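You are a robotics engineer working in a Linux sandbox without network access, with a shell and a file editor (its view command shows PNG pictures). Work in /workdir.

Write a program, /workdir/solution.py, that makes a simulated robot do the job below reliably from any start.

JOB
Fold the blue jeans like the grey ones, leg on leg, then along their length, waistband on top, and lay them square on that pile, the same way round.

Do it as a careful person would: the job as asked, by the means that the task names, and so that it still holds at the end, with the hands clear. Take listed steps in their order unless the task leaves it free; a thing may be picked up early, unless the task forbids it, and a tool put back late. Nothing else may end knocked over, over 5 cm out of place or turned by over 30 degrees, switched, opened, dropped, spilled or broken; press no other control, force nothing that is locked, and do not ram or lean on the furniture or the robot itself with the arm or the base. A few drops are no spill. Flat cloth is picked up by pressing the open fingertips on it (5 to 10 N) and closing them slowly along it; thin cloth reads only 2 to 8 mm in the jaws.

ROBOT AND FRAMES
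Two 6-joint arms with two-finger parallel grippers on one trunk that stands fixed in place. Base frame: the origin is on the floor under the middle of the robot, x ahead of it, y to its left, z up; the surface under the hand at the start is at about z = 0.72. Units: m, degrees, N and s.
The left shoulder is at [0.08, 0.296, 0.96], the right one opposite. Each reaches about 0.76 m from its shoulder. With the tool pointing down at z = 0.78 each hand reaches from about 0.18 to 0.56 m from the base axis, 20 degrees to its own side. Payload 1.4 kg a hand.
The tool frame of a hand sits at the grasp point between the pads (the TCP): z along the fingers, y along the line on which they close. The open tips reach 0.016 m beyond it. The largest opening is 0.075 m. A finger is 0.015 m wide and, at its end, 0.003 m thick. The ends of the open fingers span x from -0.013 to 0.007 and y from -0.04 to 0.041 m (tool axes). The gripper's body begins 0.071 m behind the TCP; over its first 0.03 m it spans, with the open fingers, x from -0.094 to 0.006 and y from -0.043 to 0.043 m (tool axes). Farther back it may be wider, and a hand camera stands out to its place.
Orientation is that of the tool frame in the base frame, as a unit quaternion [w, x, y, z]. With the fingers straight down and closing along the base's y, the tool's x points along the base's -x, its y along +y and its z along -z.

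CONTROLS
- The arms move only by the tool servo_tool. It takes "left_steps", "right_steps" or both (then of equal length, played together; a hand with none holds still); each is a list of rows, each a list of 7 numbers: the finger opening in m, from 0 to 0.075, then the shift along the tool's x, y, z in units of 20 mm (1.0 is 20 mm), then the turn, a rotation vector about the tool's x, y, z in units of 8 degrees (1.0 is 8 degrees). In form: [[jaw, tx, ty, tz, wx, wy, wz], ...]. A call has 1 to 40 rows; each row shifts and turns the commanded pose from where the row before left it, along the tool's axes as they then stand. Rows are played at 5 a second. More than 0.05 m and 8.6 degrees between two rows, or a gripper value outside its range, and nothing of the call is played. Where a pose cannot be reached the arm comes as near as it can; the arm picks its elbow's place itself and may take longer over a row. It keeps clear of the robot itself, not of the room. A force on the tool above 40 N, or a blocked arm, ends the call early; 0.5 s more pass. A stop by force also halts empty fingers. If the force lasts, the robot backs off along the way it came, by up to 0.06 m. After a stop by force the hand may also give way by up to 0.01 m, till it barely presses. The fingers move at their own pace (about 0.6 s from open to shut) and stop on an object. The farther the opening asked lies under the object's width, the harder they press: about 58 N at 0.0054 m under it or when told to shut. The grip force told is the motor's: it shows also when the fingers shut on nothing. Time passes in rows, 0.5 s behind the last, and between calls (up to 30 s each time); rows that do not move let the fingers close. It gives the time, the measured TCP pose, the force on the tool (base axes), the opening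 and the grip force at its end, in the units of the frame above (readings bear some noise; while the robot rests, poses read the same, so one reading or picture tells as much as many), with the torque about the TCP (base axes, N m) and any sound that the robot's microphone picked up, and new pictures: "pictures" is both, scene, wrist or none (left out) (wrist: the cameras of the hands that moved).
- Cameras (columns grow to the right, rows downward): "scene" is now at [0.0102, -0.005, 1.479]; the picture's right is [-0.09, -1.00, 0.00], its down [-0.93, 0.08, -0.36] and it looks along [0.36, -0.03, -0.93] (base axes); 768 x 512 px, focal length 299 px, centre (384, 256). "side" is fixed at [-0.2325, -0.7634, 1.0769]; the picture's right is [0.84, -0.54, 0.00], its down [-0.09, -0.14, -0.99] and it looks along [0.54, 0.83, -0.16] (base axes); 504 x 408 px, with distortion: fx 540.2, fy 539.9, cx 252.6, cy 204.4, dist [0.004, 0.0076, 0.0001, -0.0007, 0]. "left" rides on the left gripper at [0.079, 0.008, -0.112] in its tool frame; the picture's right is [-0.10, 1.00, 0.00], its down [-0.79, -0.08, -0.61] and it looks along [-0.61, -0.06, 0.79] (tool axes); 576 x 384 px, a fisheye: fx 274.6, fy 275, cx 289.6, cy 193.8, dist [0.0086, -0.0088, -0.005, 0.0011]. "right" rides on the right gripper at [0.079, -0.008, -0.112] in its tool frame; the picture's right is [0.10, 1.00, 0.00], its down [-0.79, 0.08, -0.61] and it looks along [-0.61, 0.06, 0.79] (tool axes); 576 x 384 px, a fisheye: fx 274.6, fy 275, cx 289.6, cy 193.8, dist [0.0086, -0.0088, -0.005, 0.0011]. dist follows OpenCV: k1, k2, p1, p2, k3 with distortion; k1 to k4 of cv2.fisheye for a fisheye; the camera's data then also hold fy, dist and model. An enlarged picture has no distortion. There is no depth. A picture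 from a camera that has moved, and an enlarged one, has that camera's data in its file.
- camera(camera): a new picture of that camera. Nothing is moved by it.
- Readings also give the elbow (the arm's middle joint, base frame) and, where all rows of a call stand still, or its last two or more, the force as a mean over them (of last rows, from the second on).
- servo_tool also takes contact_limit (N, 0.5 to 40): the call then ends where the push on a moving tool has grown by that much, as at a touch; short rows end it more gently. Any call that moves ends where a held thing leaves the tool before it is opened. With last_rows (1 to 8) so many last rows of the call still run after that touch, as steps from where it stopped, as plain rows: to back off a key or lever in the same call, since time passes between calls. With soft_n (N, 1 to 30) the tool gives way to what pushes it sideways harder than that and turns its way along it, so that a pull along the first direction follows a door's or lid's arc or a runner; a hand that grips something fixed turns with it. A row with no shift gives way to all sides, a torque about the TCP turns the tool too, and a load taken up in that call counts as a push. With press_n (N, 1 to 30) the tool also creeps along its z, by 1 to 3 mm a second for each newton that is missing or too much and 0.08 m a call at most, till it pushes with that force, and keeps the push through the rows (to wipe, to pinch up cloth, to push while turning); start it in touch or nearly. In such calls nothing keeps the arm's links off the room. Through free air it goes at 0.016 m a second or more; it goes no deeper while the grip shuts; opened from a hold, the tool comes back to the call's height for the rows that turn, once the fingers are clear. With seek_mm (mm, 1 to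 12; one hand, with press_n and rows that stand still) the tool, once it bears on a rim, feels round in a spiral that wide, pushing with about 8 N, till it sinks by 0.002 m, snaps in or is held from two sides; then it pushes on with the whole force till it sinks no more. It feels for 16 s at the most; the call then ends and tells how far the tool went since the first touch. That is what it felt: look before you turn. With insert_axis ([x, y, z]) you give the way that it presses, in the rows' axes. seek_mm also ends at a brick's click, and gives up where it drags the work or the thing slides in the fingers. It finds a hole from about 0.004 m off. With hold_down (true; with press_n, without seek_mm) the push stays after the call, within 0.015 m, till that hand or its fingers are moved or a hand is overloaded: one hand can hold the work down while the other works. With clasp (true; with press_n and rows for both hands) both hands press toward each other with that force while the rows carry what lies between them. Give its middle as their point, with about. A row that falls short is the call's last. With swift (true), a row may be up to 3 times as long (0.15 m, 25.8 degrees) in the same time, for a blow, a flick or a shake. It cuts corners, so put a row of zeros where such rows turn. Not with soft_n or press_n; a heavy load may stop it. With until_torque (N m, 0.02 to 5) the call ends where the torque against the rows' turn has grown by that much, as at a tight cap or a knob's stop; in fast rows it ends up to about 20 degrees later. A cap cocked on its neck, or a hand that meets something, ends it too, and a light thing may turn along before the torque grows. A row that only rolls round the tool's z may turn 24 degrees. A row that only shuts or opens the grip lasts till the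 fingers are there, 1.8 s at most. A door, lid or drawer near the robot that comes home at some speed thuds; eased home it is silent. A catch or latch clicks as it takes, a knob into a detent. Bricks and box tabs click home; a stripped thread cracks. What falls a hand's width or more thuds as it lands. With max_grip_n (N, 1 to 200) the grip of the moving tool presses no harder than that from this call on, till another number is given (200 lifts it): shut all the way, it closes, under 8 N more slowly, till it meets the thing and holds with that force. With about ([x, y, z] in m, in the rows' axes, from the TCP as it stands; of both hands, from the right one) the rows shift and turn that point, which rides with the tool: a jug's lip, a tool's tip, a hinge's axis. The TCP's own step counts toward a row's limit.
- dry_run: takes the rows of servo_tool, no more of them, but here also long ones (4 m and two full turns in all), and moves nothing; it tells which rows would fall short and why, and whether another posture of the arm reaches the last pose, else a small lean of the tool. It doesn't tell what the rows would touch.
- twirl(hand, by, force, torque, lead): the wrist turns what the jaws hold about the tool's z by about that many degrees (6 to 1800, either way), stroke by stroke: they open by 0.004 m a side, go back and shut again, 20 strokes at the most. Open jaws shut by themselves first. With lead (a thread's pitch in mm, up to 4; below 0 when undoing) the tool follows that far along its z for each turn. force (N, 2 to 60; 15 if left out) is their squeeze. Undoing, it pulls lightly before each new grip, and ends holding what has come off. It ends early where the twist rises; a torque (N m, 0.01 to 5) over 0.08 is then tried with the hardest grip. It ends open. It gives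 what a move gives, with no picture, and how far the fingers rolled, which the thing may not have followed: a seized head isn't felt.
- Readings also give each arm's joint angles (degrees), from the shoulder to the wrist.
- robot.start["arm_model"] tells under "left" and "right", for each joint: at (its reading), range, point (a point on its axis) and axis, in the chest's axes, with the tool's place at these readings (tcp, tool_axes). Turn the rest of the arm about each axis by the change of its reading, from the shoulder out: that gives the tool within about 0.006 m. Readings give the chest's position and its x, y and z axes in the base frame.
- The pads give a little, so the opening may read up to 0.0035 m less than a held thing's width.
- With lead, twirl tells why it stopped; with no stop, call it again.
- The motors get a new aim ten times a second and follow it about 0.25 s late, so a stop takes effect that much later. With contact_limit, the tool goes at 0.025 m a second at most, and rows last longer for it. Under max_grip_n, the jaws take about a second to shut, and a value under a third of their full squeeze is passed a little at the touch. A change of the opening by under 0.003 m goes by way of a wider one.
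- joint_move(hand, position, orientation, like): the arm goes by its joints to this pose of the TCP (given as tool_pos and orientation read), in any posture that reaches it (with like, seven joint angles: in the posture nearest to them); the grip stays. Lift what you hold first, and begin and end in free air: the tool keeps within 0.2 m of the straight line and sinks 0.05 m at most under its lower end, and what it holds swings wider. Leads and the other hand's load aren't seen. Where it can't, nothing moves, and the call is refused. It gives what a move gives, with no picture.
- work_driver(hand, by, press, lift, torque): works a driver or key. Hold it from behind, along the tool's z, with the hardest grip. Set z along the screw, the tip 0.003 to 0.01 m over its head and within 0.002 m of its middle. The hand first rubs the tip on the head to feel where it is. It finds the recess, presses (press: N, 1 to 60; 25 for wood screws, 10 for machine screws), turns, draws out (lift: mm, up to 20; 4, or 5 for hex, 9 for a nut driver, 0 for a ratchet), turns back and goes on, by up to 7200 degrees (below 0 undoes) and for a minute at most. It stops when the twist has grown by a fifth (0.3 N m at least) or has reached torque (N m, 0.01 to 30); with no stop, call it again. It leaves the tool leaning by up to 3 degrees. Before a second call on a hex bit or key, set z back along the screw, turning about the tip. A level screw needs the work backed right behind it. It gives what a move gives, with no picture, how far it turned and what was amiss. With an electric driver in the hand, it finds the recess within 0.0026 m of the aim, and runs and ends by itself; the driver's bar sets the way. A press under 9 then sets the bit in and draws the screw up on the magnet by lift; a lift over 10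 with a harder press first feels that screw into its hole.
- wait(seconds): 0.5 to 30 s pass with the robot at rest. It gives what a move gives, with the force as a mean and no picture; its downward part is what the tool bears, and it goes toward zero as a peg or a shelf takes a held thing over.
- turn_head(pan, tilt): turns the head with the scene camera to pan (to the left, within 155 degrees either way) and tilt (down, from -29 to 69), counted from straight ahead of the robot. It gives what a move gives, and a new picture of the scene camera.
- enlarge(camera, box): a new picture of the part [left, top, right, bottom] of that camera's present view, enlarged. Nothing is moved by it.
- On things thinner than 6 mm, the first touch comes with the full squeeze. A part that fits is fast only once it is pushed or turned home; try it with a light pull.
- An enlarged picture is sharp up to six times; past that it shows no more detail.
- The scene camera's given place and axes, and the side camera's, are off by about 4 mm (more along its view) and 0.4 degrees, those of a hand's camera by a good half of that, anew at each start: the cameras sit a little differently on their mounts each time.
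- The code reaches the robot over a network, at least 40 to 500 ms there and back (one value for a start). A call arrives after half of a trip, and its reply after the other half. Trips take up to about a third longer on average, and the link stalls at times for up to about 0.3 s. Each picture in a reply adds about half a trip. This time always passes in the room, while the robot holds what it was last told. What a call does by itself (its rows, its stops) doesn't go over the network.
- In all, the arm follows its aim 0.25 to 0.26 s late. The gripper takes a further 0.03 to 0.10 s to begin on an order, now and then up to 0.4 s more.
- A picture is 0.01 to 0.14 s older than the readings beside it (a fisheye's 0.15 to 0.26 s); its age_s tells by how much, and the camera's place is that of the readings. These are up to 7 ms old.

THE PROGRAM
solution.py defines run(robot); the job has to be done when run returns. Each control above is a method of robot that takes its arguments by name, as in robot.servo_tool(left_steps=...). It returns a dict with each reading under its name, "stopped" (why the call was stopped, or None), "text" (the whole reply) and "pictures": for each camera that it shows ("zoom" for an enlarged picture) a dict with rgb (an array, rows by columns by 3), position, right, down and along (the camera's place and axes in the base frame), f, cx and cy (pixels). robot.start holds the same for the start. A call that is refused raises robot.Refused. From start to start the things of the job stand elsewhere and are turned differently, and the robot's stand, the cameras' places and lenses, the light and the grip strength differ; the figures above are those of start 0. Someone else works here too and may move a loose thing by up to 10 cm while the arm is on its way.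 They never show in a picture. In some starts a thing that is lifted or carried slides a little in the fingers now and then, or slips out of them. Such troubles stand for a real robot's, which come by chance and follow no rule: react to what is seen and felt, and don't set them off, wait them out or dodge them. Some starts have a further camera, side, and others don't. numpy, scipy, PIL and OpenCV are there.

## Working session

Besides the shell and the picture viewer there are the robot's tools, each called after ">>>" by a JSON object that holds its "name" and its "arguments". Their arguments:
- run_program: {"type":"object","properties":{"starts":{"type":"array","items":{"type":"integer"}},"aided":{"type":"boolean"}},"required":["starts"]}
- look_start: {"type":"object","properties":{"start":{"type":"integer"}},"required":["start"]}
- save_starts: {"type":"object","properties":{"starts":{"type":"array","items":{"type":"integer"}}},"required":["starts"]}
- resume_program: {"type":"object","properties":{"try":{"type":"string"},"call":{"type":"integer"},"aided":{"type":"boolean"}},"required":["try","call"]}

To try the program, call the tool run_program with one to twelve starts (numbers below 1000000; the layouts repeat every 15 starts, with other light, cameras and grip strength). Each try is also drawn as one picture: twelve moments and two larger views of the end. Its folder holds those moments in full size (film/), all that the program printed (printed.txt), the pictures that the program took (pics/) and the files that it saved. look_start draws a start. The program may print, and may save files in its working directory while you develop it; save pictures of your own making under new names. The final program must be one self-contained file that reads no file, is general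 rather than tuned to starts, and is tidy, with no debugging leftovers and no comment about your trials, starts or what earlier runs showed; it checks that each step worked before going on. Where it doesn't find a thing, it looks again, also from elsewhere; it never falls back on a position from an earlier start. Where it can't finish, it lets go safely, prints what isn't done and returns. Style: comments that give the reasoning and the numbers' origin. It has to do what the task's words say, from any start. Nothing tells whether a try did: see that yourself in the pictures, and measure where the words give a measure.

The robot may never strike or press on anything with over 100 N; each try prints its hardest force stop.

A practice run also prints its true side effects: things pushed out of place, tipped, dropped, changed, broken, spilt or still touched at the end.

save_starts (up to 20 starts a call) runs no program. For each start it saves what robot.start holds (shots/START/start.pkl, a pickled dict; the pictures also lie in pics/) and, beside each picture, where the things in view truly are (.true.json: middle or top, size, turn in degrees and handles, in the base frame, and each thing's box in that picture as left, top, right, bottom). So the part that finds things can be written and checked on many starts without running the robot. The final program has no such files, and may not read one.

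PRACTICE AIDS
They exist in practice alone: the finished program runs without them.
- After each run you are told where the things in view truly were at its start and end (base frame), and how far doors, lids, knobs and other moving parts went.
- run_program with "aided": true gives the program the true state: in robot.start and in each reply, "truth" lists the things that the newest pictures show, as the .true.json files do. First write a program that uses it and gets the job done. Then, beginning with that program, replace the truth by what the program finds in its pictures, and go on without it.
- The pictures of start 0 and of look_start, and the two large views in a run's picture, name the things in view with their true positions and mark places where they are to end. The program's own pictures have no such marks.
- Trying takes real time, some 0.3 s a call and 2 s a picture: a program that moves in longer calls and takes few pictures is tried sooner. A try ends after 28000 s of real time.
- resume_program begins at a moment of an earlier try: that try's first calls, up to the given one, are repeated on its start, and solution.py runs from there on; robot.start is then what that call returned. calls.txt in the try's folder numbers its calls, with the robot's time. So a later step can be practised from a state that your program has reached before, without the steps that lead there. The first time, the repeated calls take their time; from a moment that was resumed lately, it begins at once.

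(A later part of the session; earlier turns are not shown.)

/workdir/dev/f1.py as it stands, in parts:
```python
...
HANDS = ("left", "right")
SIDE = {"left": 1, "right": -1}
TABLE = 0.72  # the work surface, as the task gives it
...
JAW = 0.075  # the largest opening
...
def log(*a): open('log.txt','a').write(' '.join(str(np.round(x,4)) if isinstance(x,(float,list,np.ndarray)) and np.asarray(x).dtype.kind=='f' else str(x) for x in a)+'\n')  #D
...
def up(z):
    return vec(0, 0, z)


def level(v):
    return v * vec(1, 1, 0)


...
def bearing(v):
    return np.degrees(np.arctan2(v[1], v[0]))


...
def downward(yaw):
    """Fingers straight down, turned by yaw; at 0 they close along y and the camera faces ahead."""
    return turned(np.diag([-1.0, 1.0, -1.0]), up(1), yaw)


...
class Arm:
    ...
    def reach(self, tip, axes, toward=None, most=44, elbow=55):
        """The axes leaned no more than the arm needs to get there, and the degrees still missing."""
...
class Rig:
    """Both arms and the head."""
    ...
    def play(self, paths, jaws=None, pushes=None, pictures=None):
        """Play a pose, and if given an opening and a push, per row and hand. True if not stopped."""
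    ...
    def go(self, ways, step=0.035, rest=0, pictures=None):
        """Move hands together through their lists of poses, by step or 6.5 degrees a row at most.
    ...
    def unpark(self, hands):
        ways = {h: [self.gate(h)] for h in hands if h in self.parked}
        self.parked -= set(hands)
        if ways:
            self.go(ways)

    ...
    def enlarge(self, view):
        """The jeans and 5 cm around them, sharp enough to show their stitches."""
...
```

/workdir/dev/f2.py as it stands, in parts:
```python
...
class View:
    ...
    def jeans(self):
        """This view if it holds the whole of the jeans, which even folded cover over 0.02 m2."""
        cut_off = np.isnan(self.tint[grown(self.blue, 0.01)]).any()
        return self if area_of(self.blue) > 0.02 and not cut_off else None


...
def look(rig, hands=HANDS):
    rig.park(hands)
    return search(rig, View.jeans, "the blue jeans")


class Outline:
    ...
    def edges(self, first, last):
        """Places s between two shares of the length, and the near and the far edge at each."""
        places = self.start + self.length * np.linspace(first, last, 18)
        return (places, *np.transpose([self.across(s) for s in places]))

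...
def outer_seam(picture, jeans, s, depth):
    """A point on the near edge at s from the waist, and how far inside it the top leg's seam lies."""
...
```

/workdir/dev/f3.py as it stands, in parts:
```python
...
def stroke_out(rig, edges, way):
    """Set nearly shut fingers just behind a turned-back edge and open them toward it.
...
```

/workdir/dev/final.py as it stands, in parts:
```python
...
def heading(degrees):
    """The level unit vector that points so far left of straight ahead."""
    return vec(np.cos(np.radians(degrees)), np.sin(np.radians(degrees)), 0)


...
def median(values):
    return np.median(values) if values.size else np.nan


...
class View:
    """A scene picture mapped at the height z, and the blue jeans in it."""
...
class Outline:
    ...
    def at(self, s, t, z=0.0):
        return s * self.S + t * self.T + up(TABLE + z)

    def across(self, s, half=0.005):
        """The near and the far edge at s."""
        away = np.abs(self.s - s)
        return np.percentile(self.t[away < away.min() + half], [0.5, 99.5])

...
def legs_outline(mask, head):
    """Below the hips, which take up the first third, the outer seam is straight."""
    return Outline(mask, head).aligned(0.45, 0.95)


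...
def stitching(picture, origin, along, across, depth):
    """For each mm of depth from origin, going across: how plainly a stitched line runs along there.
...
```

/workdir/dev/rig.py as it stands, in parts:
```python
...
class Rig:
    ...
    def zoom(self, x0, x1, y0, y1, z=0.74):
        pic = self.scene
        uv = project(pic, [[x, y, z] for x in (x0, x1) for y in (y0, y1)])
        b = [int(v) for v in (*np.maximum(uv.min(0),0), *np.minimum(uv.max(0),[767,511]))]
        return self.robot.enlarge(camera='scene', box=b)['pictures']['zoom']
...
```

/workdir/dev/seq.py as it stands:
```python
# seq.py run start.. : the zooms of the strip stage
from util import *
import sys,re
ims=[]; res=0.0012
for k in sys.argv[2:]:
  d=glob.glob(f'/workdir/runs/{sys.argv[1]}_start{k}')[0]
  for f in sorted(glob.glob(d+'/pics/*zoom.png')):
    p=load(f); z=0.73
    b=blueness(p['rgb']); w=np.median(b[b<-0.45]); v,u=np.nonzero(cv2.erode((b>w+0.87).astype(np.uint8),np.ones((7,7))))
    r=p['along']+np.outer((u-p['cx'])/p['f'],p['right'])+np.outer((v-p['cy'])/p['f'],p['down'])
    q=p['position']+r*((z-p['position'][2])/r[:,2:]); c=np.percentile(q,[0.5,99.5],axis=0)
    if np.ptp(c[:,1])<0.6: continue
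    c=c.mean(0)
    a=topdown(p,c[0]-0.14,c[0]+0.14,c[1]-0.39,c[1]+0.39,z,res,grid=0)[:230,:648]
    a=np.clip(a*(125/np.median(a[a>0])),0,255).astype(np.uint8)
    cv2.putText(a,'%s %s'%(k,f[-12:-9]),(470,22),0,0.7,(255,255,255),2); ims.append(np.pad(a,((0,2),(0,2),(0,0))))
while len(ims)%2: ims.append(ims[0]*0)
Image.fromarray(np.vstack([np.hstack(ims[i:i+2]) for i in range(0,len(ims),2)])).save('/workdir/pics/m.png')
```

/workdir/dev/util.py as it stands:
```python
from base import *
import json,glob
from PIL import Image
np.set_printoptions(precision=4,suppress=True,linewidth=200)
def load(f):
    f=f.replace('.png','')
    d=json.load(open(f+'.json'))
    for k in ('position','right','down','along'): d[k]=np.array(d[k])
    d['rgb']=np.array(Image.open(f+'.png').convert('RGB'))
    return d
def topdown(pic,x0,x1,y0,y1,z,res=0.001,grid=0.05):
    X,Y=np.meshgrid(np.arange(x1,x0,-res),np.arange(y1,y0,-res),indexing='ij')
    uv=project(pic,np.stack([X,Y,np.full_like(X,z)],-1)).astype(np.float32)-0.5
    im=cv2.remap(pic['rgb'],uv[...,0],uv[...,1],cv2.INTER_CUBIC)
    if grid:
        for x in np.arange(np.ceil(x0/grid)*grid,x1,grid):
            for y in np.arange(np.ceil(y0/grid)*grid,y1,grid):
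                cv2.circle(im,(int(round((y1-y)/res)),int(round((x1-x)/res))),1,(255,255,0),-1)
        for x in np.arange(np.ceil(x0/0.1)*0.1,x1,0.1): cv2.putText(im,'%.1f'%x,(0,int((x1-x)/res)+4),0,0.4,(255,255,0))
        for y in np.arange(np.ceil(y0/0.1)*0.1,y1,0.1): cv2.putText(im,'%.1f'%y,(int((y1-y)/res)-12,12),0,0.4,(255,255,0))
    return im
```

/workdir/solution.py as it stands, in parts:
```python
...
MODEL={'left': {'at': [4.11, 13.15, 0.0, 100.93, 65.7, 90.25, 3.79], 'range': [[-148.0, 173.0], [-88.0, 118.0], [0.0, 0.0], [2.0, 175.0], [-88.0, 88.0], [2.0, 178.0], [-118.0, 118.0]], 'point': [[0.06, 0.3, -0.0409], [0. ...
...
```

>>> {"name": "resume_program", "arguments": {"try": "037_start244", "call": 33, "aided": true}}

```text
start 244: the program ran to its end; ended at 96 s after 15 calls; force stops 0; side effects: none; picture: runs/039_start244/film.png
truly, at the start (base frame, m): blue jeans middle [0.452, 0.129, 0.724]; folded grey jeans middle [0.423, -0.394, 0.76], turned -100.0 degrees
truly, at the end (base frame, m): blue jeans middle [0.259, 0.135, 0.729]; gold baseball topper middle [0.226, -0.846, 0.763], turned 45.0 degrees; gold acorn nut middle [0.322, -0.842, 0.74], turned 45.0 degrees; folded grey jeans middle [0.423, -0.394, 0.76], turned -100.0 degrees
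```

```bash
cd /workdir/dev; cat ../runs/038_start242/log.txt ../runs/039_start244/log.txt; cat ../runs/038_start242/calls.txt | tail -16; python3 seq.py 039 244
```

```text
strip 0.7195 0.1152 -93.8955 [0.141  0.1721 0.1848 0.1724 0.1583 0.1285]
  seam 0.27: 55 mm, 86
  seam 0.53: 37 mm, 92
   TEXT ["left hand out of reach, approached as far as the arm can: row 10 (row 10: the arm would meet the robot's body; short by 0.003 m and 0.0 degrees)", "right hand out of reach, approached as far as the arm can: row 10 (row 10: the a
strip 0.7171 0.1143 -93.5366 [0.1427 0.1737 0.1842 0.1724 0.1545 0.1242]
  seam 0.27: 42 mm, 100
  seam 0.53: 24 mm, 112
   TEXT ["left hand out of reach, approached as far as the arm can: row 9 (row 9: the arm would meet the robot's body; short by 0.003 m and 0.0 degrees)"]
   TEXT ["left hand out of reach, approached as far as the arm can: row 1 (row 1: the arm would meet the robot's body; short by 0.034 m and 2.0 degrees)"]
   TEXT ["right hand out of reach, approached as far as the arm can: row 2 (row 2: the arm would meet the robot's body; short by 0.006 m and 1.0 degrees)"]
   TEXT ["left hand out of reach, approached as far as the arm can: row 4 (row 4: the arm would meet the robot's body; short by 0.019 m and 3.0 degrees)"]
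strip 0.7109 0.1032 -94.9737 [0.1161 0.1464 0.1716 0.1661 0.1386 0.1216]
  seam 0.27: 120 mm, 42
  seam 0.53: 5 mm, 67
strip 0.6981 0.1014 -86.7888 [0.1186 0.1504 0.1621 0.1604 0.1423 0.1204]
  seam 0.27: 118 mm, 55
  seam 0.53: 4 mm, 26
strip 0.6901 0.094 -78.316 [0.1303 0.127  0.1196 0.1453 0.1445 0.1196]
  seam 0.27: 98 mm, 72
  seam 0.53: 4 mm, 8
23 47.7 s servo_tool
24 48.8 s turn_head
25 48.9 s camera
26 49.0 s enlarge
27 51.4 s servo_tool
28 54.7 s servo_tool
29 57.5 s servo_tool
30 62.7 s servo_tool
31 62.8 s camera
32 62.9 s enlarge
33 65.3 s servo_tool
34 68.7 s servo_tool
35 71.1 s servo_tool
36 71.9 s servo_tool
37 73.0 s servo_tool
38 74.4 s servo_tool
```

View /workdir/runs/038_start242/film.png

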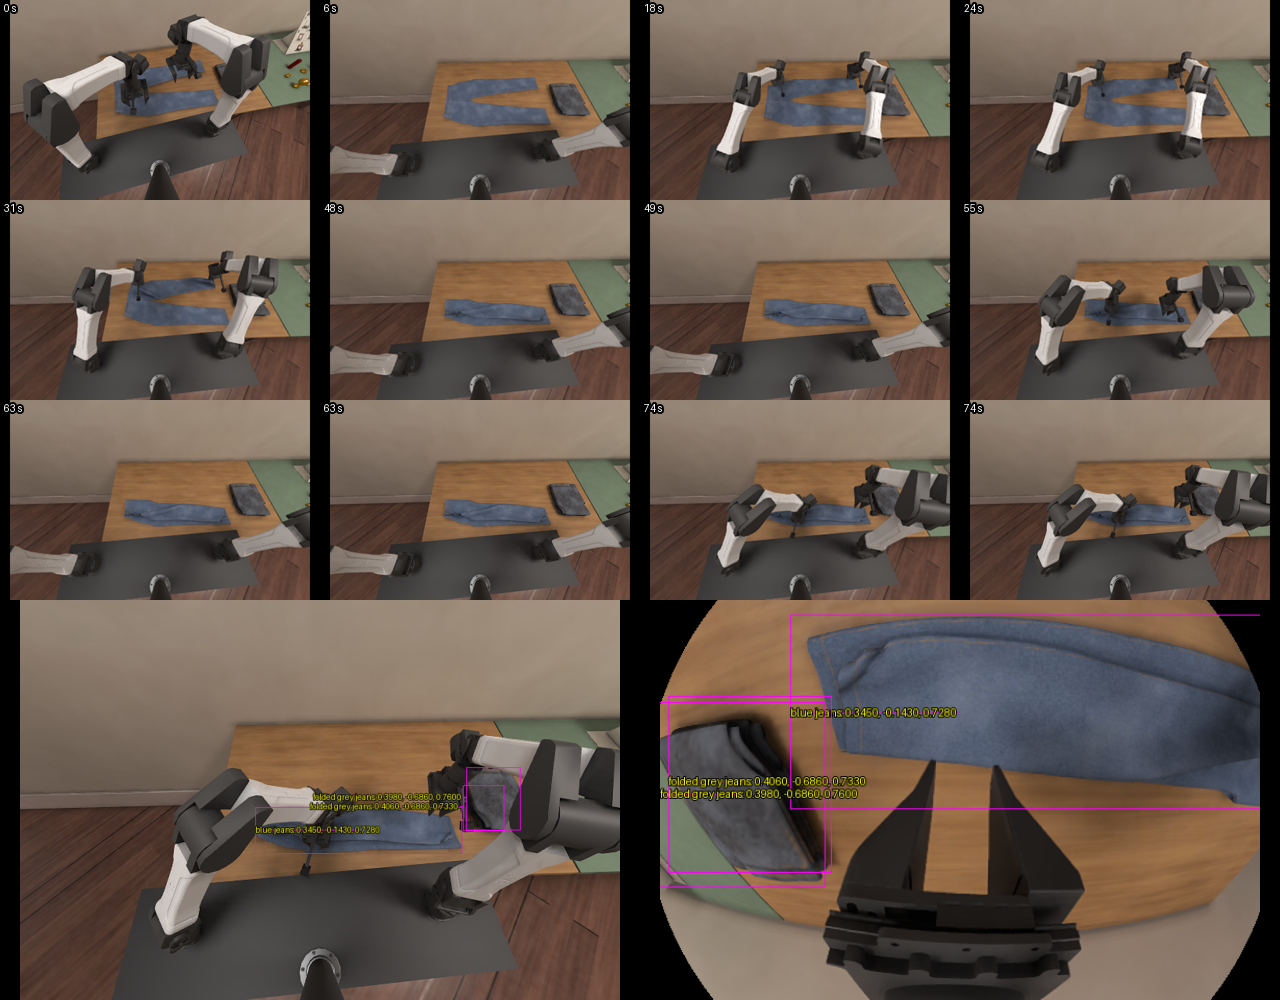

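View /workdir/pics/m.png

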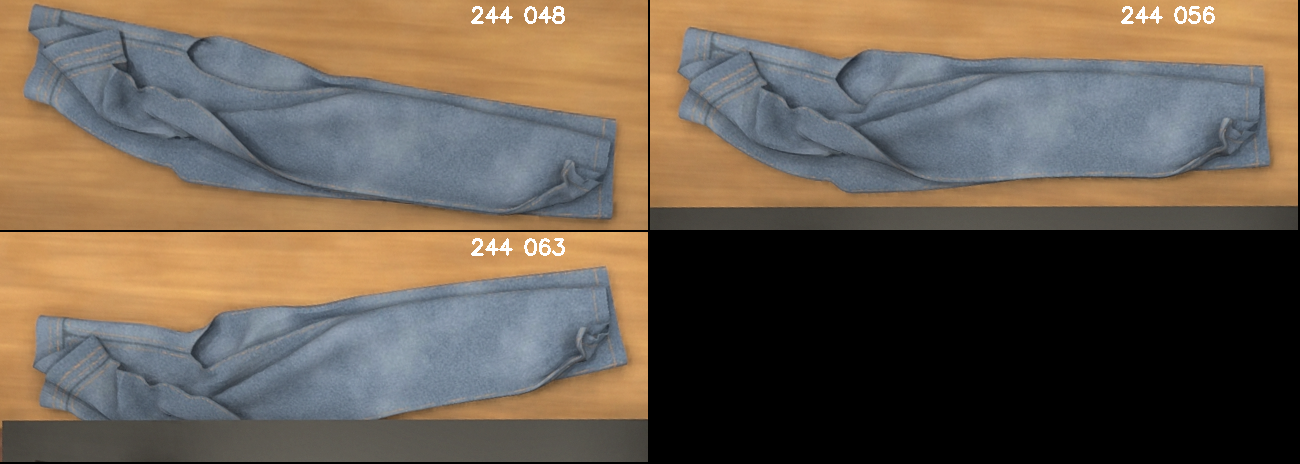

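```bash
cd /workdir/dev; cat > tcorner2.py <<'E'
import re,glob,sys,json,numpy as np,cv2
from util import load, topdown, Image
import final as F
F.log=lambda *a:None
rows=[]
for d in sorted(sum([glob.glob(f'../runs/{r}_*') for r in ('029','030','034','035','036','037','038','039')],[])):
  for f in sorted(glob.glob(d+'/pics/*zoom.png')):
    p=load(f); v=F.View(p)
    if not v.blue.any(): continue
    j=F.legs_outline(v.blue,-94)
    if not(0.65<j.length and 0.08<j.area<0.13): continue
    out=[]
    for s in (0.06,):
        near,far=j.across(j.start+s)
        L=F.stitching(p,j.at(j.start+s,near,0.012),F.heading(j.head+35),j.T,far-near)
        out+= [1000*L.max(),L.argmax(),1000*(far-near)]
    c=j.at(j.start+0.1,near+0.06)
    a=topdown(p,c[0]-0.11,c[0]+0.11,c[1]-0.12,c[1]+0.12,0.73,0.0015,grid=0)[:145,:158]
    a=np.clip(a*(125/np.median(a[a>0])),0,255).astype(np.uint8)
    cv2.putText(a,'%d %d/%d'%tuple(out),(2,140),0,0.45,(255,255,255),1); cv2.putText(a,d[8:11]+' '+d[-3:],(60,12),0,0.4,(0,0,0),1)
    rows.append((out[0],np.pad(a,((0,147-a.shape[0]),(0,160-a.shape[1]),(0,0)))))
rows.sort(key=lambda r:-r[0]); print(len(rows),[int(r[0]) for r in rows])
ims=[r[1] for r in rows][:80]
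while len(ims)%10: ims.append(ims[0]*0)
Image.fromarray(np.vstack([np.hstack(ims[i:i+10]) for i in range(0,len(ims),10)])).save('/workdir/pics/m.png')
E
python3 tcorner2.py 2>&1 | tail -3
```

```text
122 [165, 159, 151, 146, 141, 132, 121, 120, 115, 112, 104, 104, 103, 99, 99, 93, 90, 90, 87, 85, 84, 83, 83, 81, 80, 80, 80, 79, 74, 74, 73, 73, 72, 71, 69, 68, 67, 66, 65, 63, 61, 61, 61, 59, 58, 58, 57, 57, 55, 54, 53, 52, 51, 51, 50, 49, 49, 48, 44, 43, 42, 42, 41, 40, 38, 35, 34, 30, 30, 29, 29, 28, 27, 25, 23, 20, 20, 18, 17, 17, 9, 8, 8, 7, 7, 7, 6, 5, 5, 3, 3, 3, 3, 3, 2, 2, 2, 2, 1, 1, 1, 1, 1, 1, 1, 1, 0, 0, 0, 0, 0, 0, 0, 0, 0, 0, 0, 0, 0, 0, 0, 0]
```

View /workdir/pics/m.png

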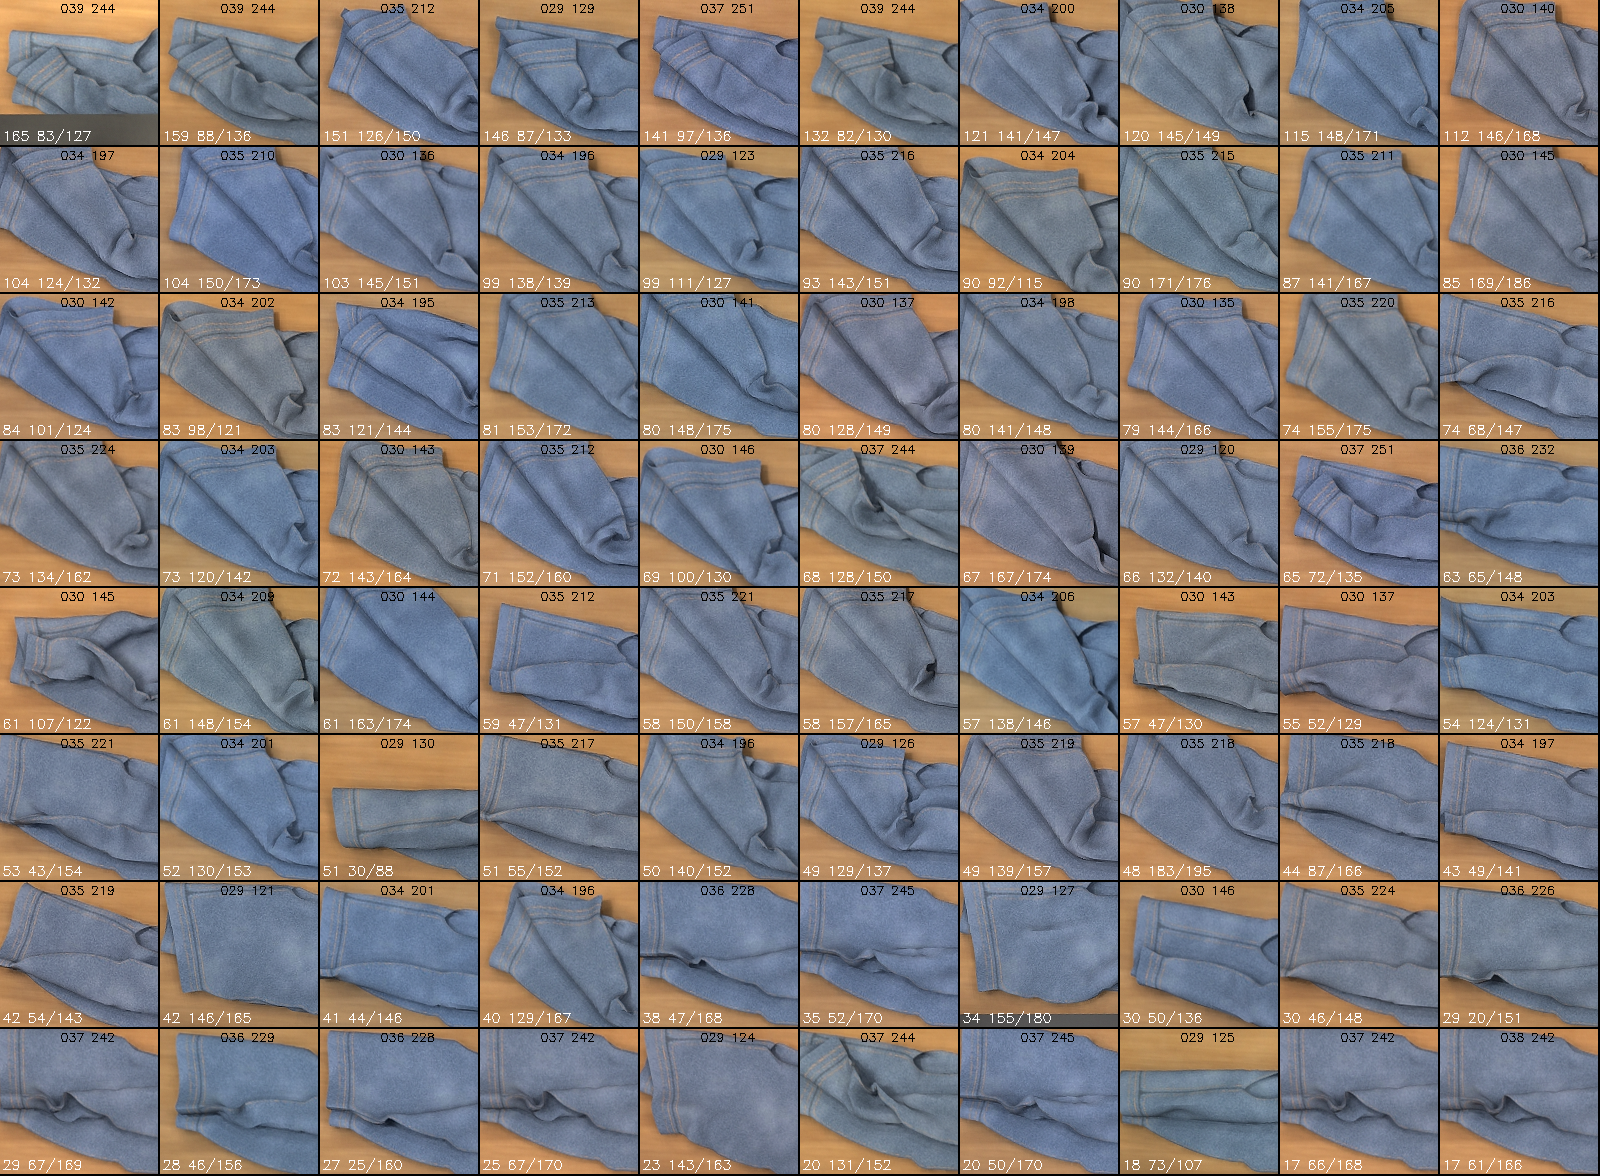

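```bash
cd /workdir/dev; cat > x2.py <<'E'

def spread_out(rig, edges, way, push=4):
    paths, jaws, count = {}, {}, 7
    for h, (edge, inside) in edges.items():
        start = level(edge - way * (inside + 0.05)) + up(TABLE + 0.005)
        axes = downward(bearing(-way) - 90 * SIDE[h])
        axes = rig.arm[h].reach(start + way * 0.04, axes, -90 * SIDE[h])[0]
        jaws[h] = [0.03] * 5 + list(np.linspace(0.03, JAW, count + 1)) + [JAW] * 4
        heights = [0.025, 0.012, 0.004] + [0] * (count + 4) + [0.008, 0.025, 0.045]
        paths[h] = [(start + way * jaw / 2 + up(z), axes) for jaw, z in zip(jaws[h], heights)]
        rig.hand[h].jaw = 0.03
    rig.unpark(edges)
    rig.go({h: [(path[0][0] + up(0.02), path[0][1])] for h, path in paths.items()})
    rig.play({h:p[:6] for h,p in paths.items()}, {h:p[:6] for h,p in jaws.items()}, {h: [0, 0, 0, push/2] + [push] * 2 for h in edges},pictures='wrist')
    log('F',rig.reply['left_force'],rig.reply['left_ft_torque'])
    rig.play({h:p[6:-3] for h,p in paths.items()}, {h:p[6:-3] for h,p in jaws.items()}, {h: [push] * 20 for h in edges},pictures='wrist')
    rig.play({h:p[-3:] for h,p in paths.items()})

def run(robot):
    robot.start['arm_model']=MODEL
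    rig=Rig(robot); rig.parked=set(HANDS)
    head=-94
    for i in range(3):
        view=look(rig); jeans=legs_outline(view.blue,head); z=rig.enlarge(view)
        log('strip', jeans.length, jeans.area, jeans.head, [np.ptp(jeans.across(jeans.start+s)) for s in (0.03,0.1,0.2,0.3,0.45,0.68)])
        near,far=jeans.across(jeans.start+0.06)
        L=stitching(z,jeans.at(jeans.start+0.06,near,0.012),heading(jeans.head+35),jeans.T,far-near)
        log('corner',L.max(),L.argmax(),far-near)
        edge,inside=outer_seam(z,jeans,0.27,0.14)
        if i==2: break
        if L.max()>0.045 and L.argmax()>60:
            n2,f2=jeans.across(jeans.start+0.07)
            stroke_out(rig,{'left':(jeans.at(jeans.start+0.07,n2),min(near-n2+L.argmax()*0.001+0.02,f2-n2-0.025))},-jeans.T)
        elif inside>0.06: stroke_out(rig,{'left':(edge,inside)},-jeans.T)
        elif inside>0.025: spread_out(rig,{'left':(jeans.at(jeans.start+0.17,jeans.across(jeans.start+0.17)[0]),inside)},-jeans.T)
        else: break
E
cat f1.py f2.py f3.py f4.py model.txt x2.py > ../solution.py
```

```text
(no output)
```

>>> {"name": "resume_program", "arguments": {"try": "037_start242", "call": 23, "aided": true}}

```text
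start 242: the program ran to its end; ended at 87 s after 19 calls; force stops 0; side effects: none; picture: runs/040_start242/film.png
truly, at the start (base frame, m): blue jeans middle [0.452, -0.154, 0.724]
truly, at the end (base frame, m): blue jeans middle [0.352, -0.144, 0.728]; folded grey jeans middle [0.398, -0.686, 0.76], turned -96.0 degrees; folded grey jeans middle [0.406, -0.686, 0.733], turned -98.0 degrees
```

>>> {"name": "resume_program", "arguments": {"try": "037_start244", "call": 33, "aided": true}}

```text
start 244: the program ran to its end; ended at 107 s after 15 calls; force stops 0; side effects: none; picture: runs/041_start244/film.png
truly, at the start (base frame, m): blue jeans middle [0.452, 0.129, 0.724]; folded grey jeans middle [0.423, -0.394, 0.76], turned -100.0 degrees
truly, at the end (base frame, m): blue jeans middle [0.329, 0.134, 0.728]; gold baseball topper middle [0.226, -0.846, 0.763], turned 45.0 degrees; gold acorn nut middle [0.322, -0.842, 0.74], turned 45.0 degrees; folded grey jeans middle [0.423, -0.394, 0.76], turned -100.0 degrees
```

```bash
cd /workdir/dev; cat ../runs/040*/log.txt ../runs/041*/log.txt; python3 seq.py '04[01]' 242 244
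```

```text
strip 0.7193 0.1152 -93.8761 [0.1406 0.1722 0.1848 0.1724 0.1584 0.1283]
corner 0.0164 45 0.1565
  seam 0.27: 56 mm, 87
F [ 0.7 -0.4  6.5] [0.04 0.06 0.05]
strip 0.7193 0.1154 -94.0146 [0.1424 0.1726 0.1823 0.1707 0.1585 0.1282]
corner 0.0222 46 0.1583
  seam 0.27: 52 mm, 91
F [1.9 0.4 5.3] [0.06 0.09 0.05]
strip 0.7194 0.1154 -94.3841 [0.1426 0.1718 0.1837 0.1727 0.1586 0.1282]
corner 0.0273 45 0.1566
  seam 0.27: 52 mm, 100
strip 0.7111 0.1033 -95.0096 [0.1161 0.1464 0.1719 0.1661 0.1386 0.1215]
corner 0.1376 82 0.1305
  seam 0.27: 120 mm, 47
strip 0.7172 0.1116 -95.2373 [0.1568 0.1784 0.179  0.1683 0.143  0.1228]
corner 0.0 0 0.1709
  seam 0.27: 126 mm, 46
strip 0.7108 0.115 -94.4062 [0.171  0.1924 0.1786 0.1728 0.1499 0.1214]
corner 0.0215 156 0.1846
  seam 0.27: 99 mm, 57
```

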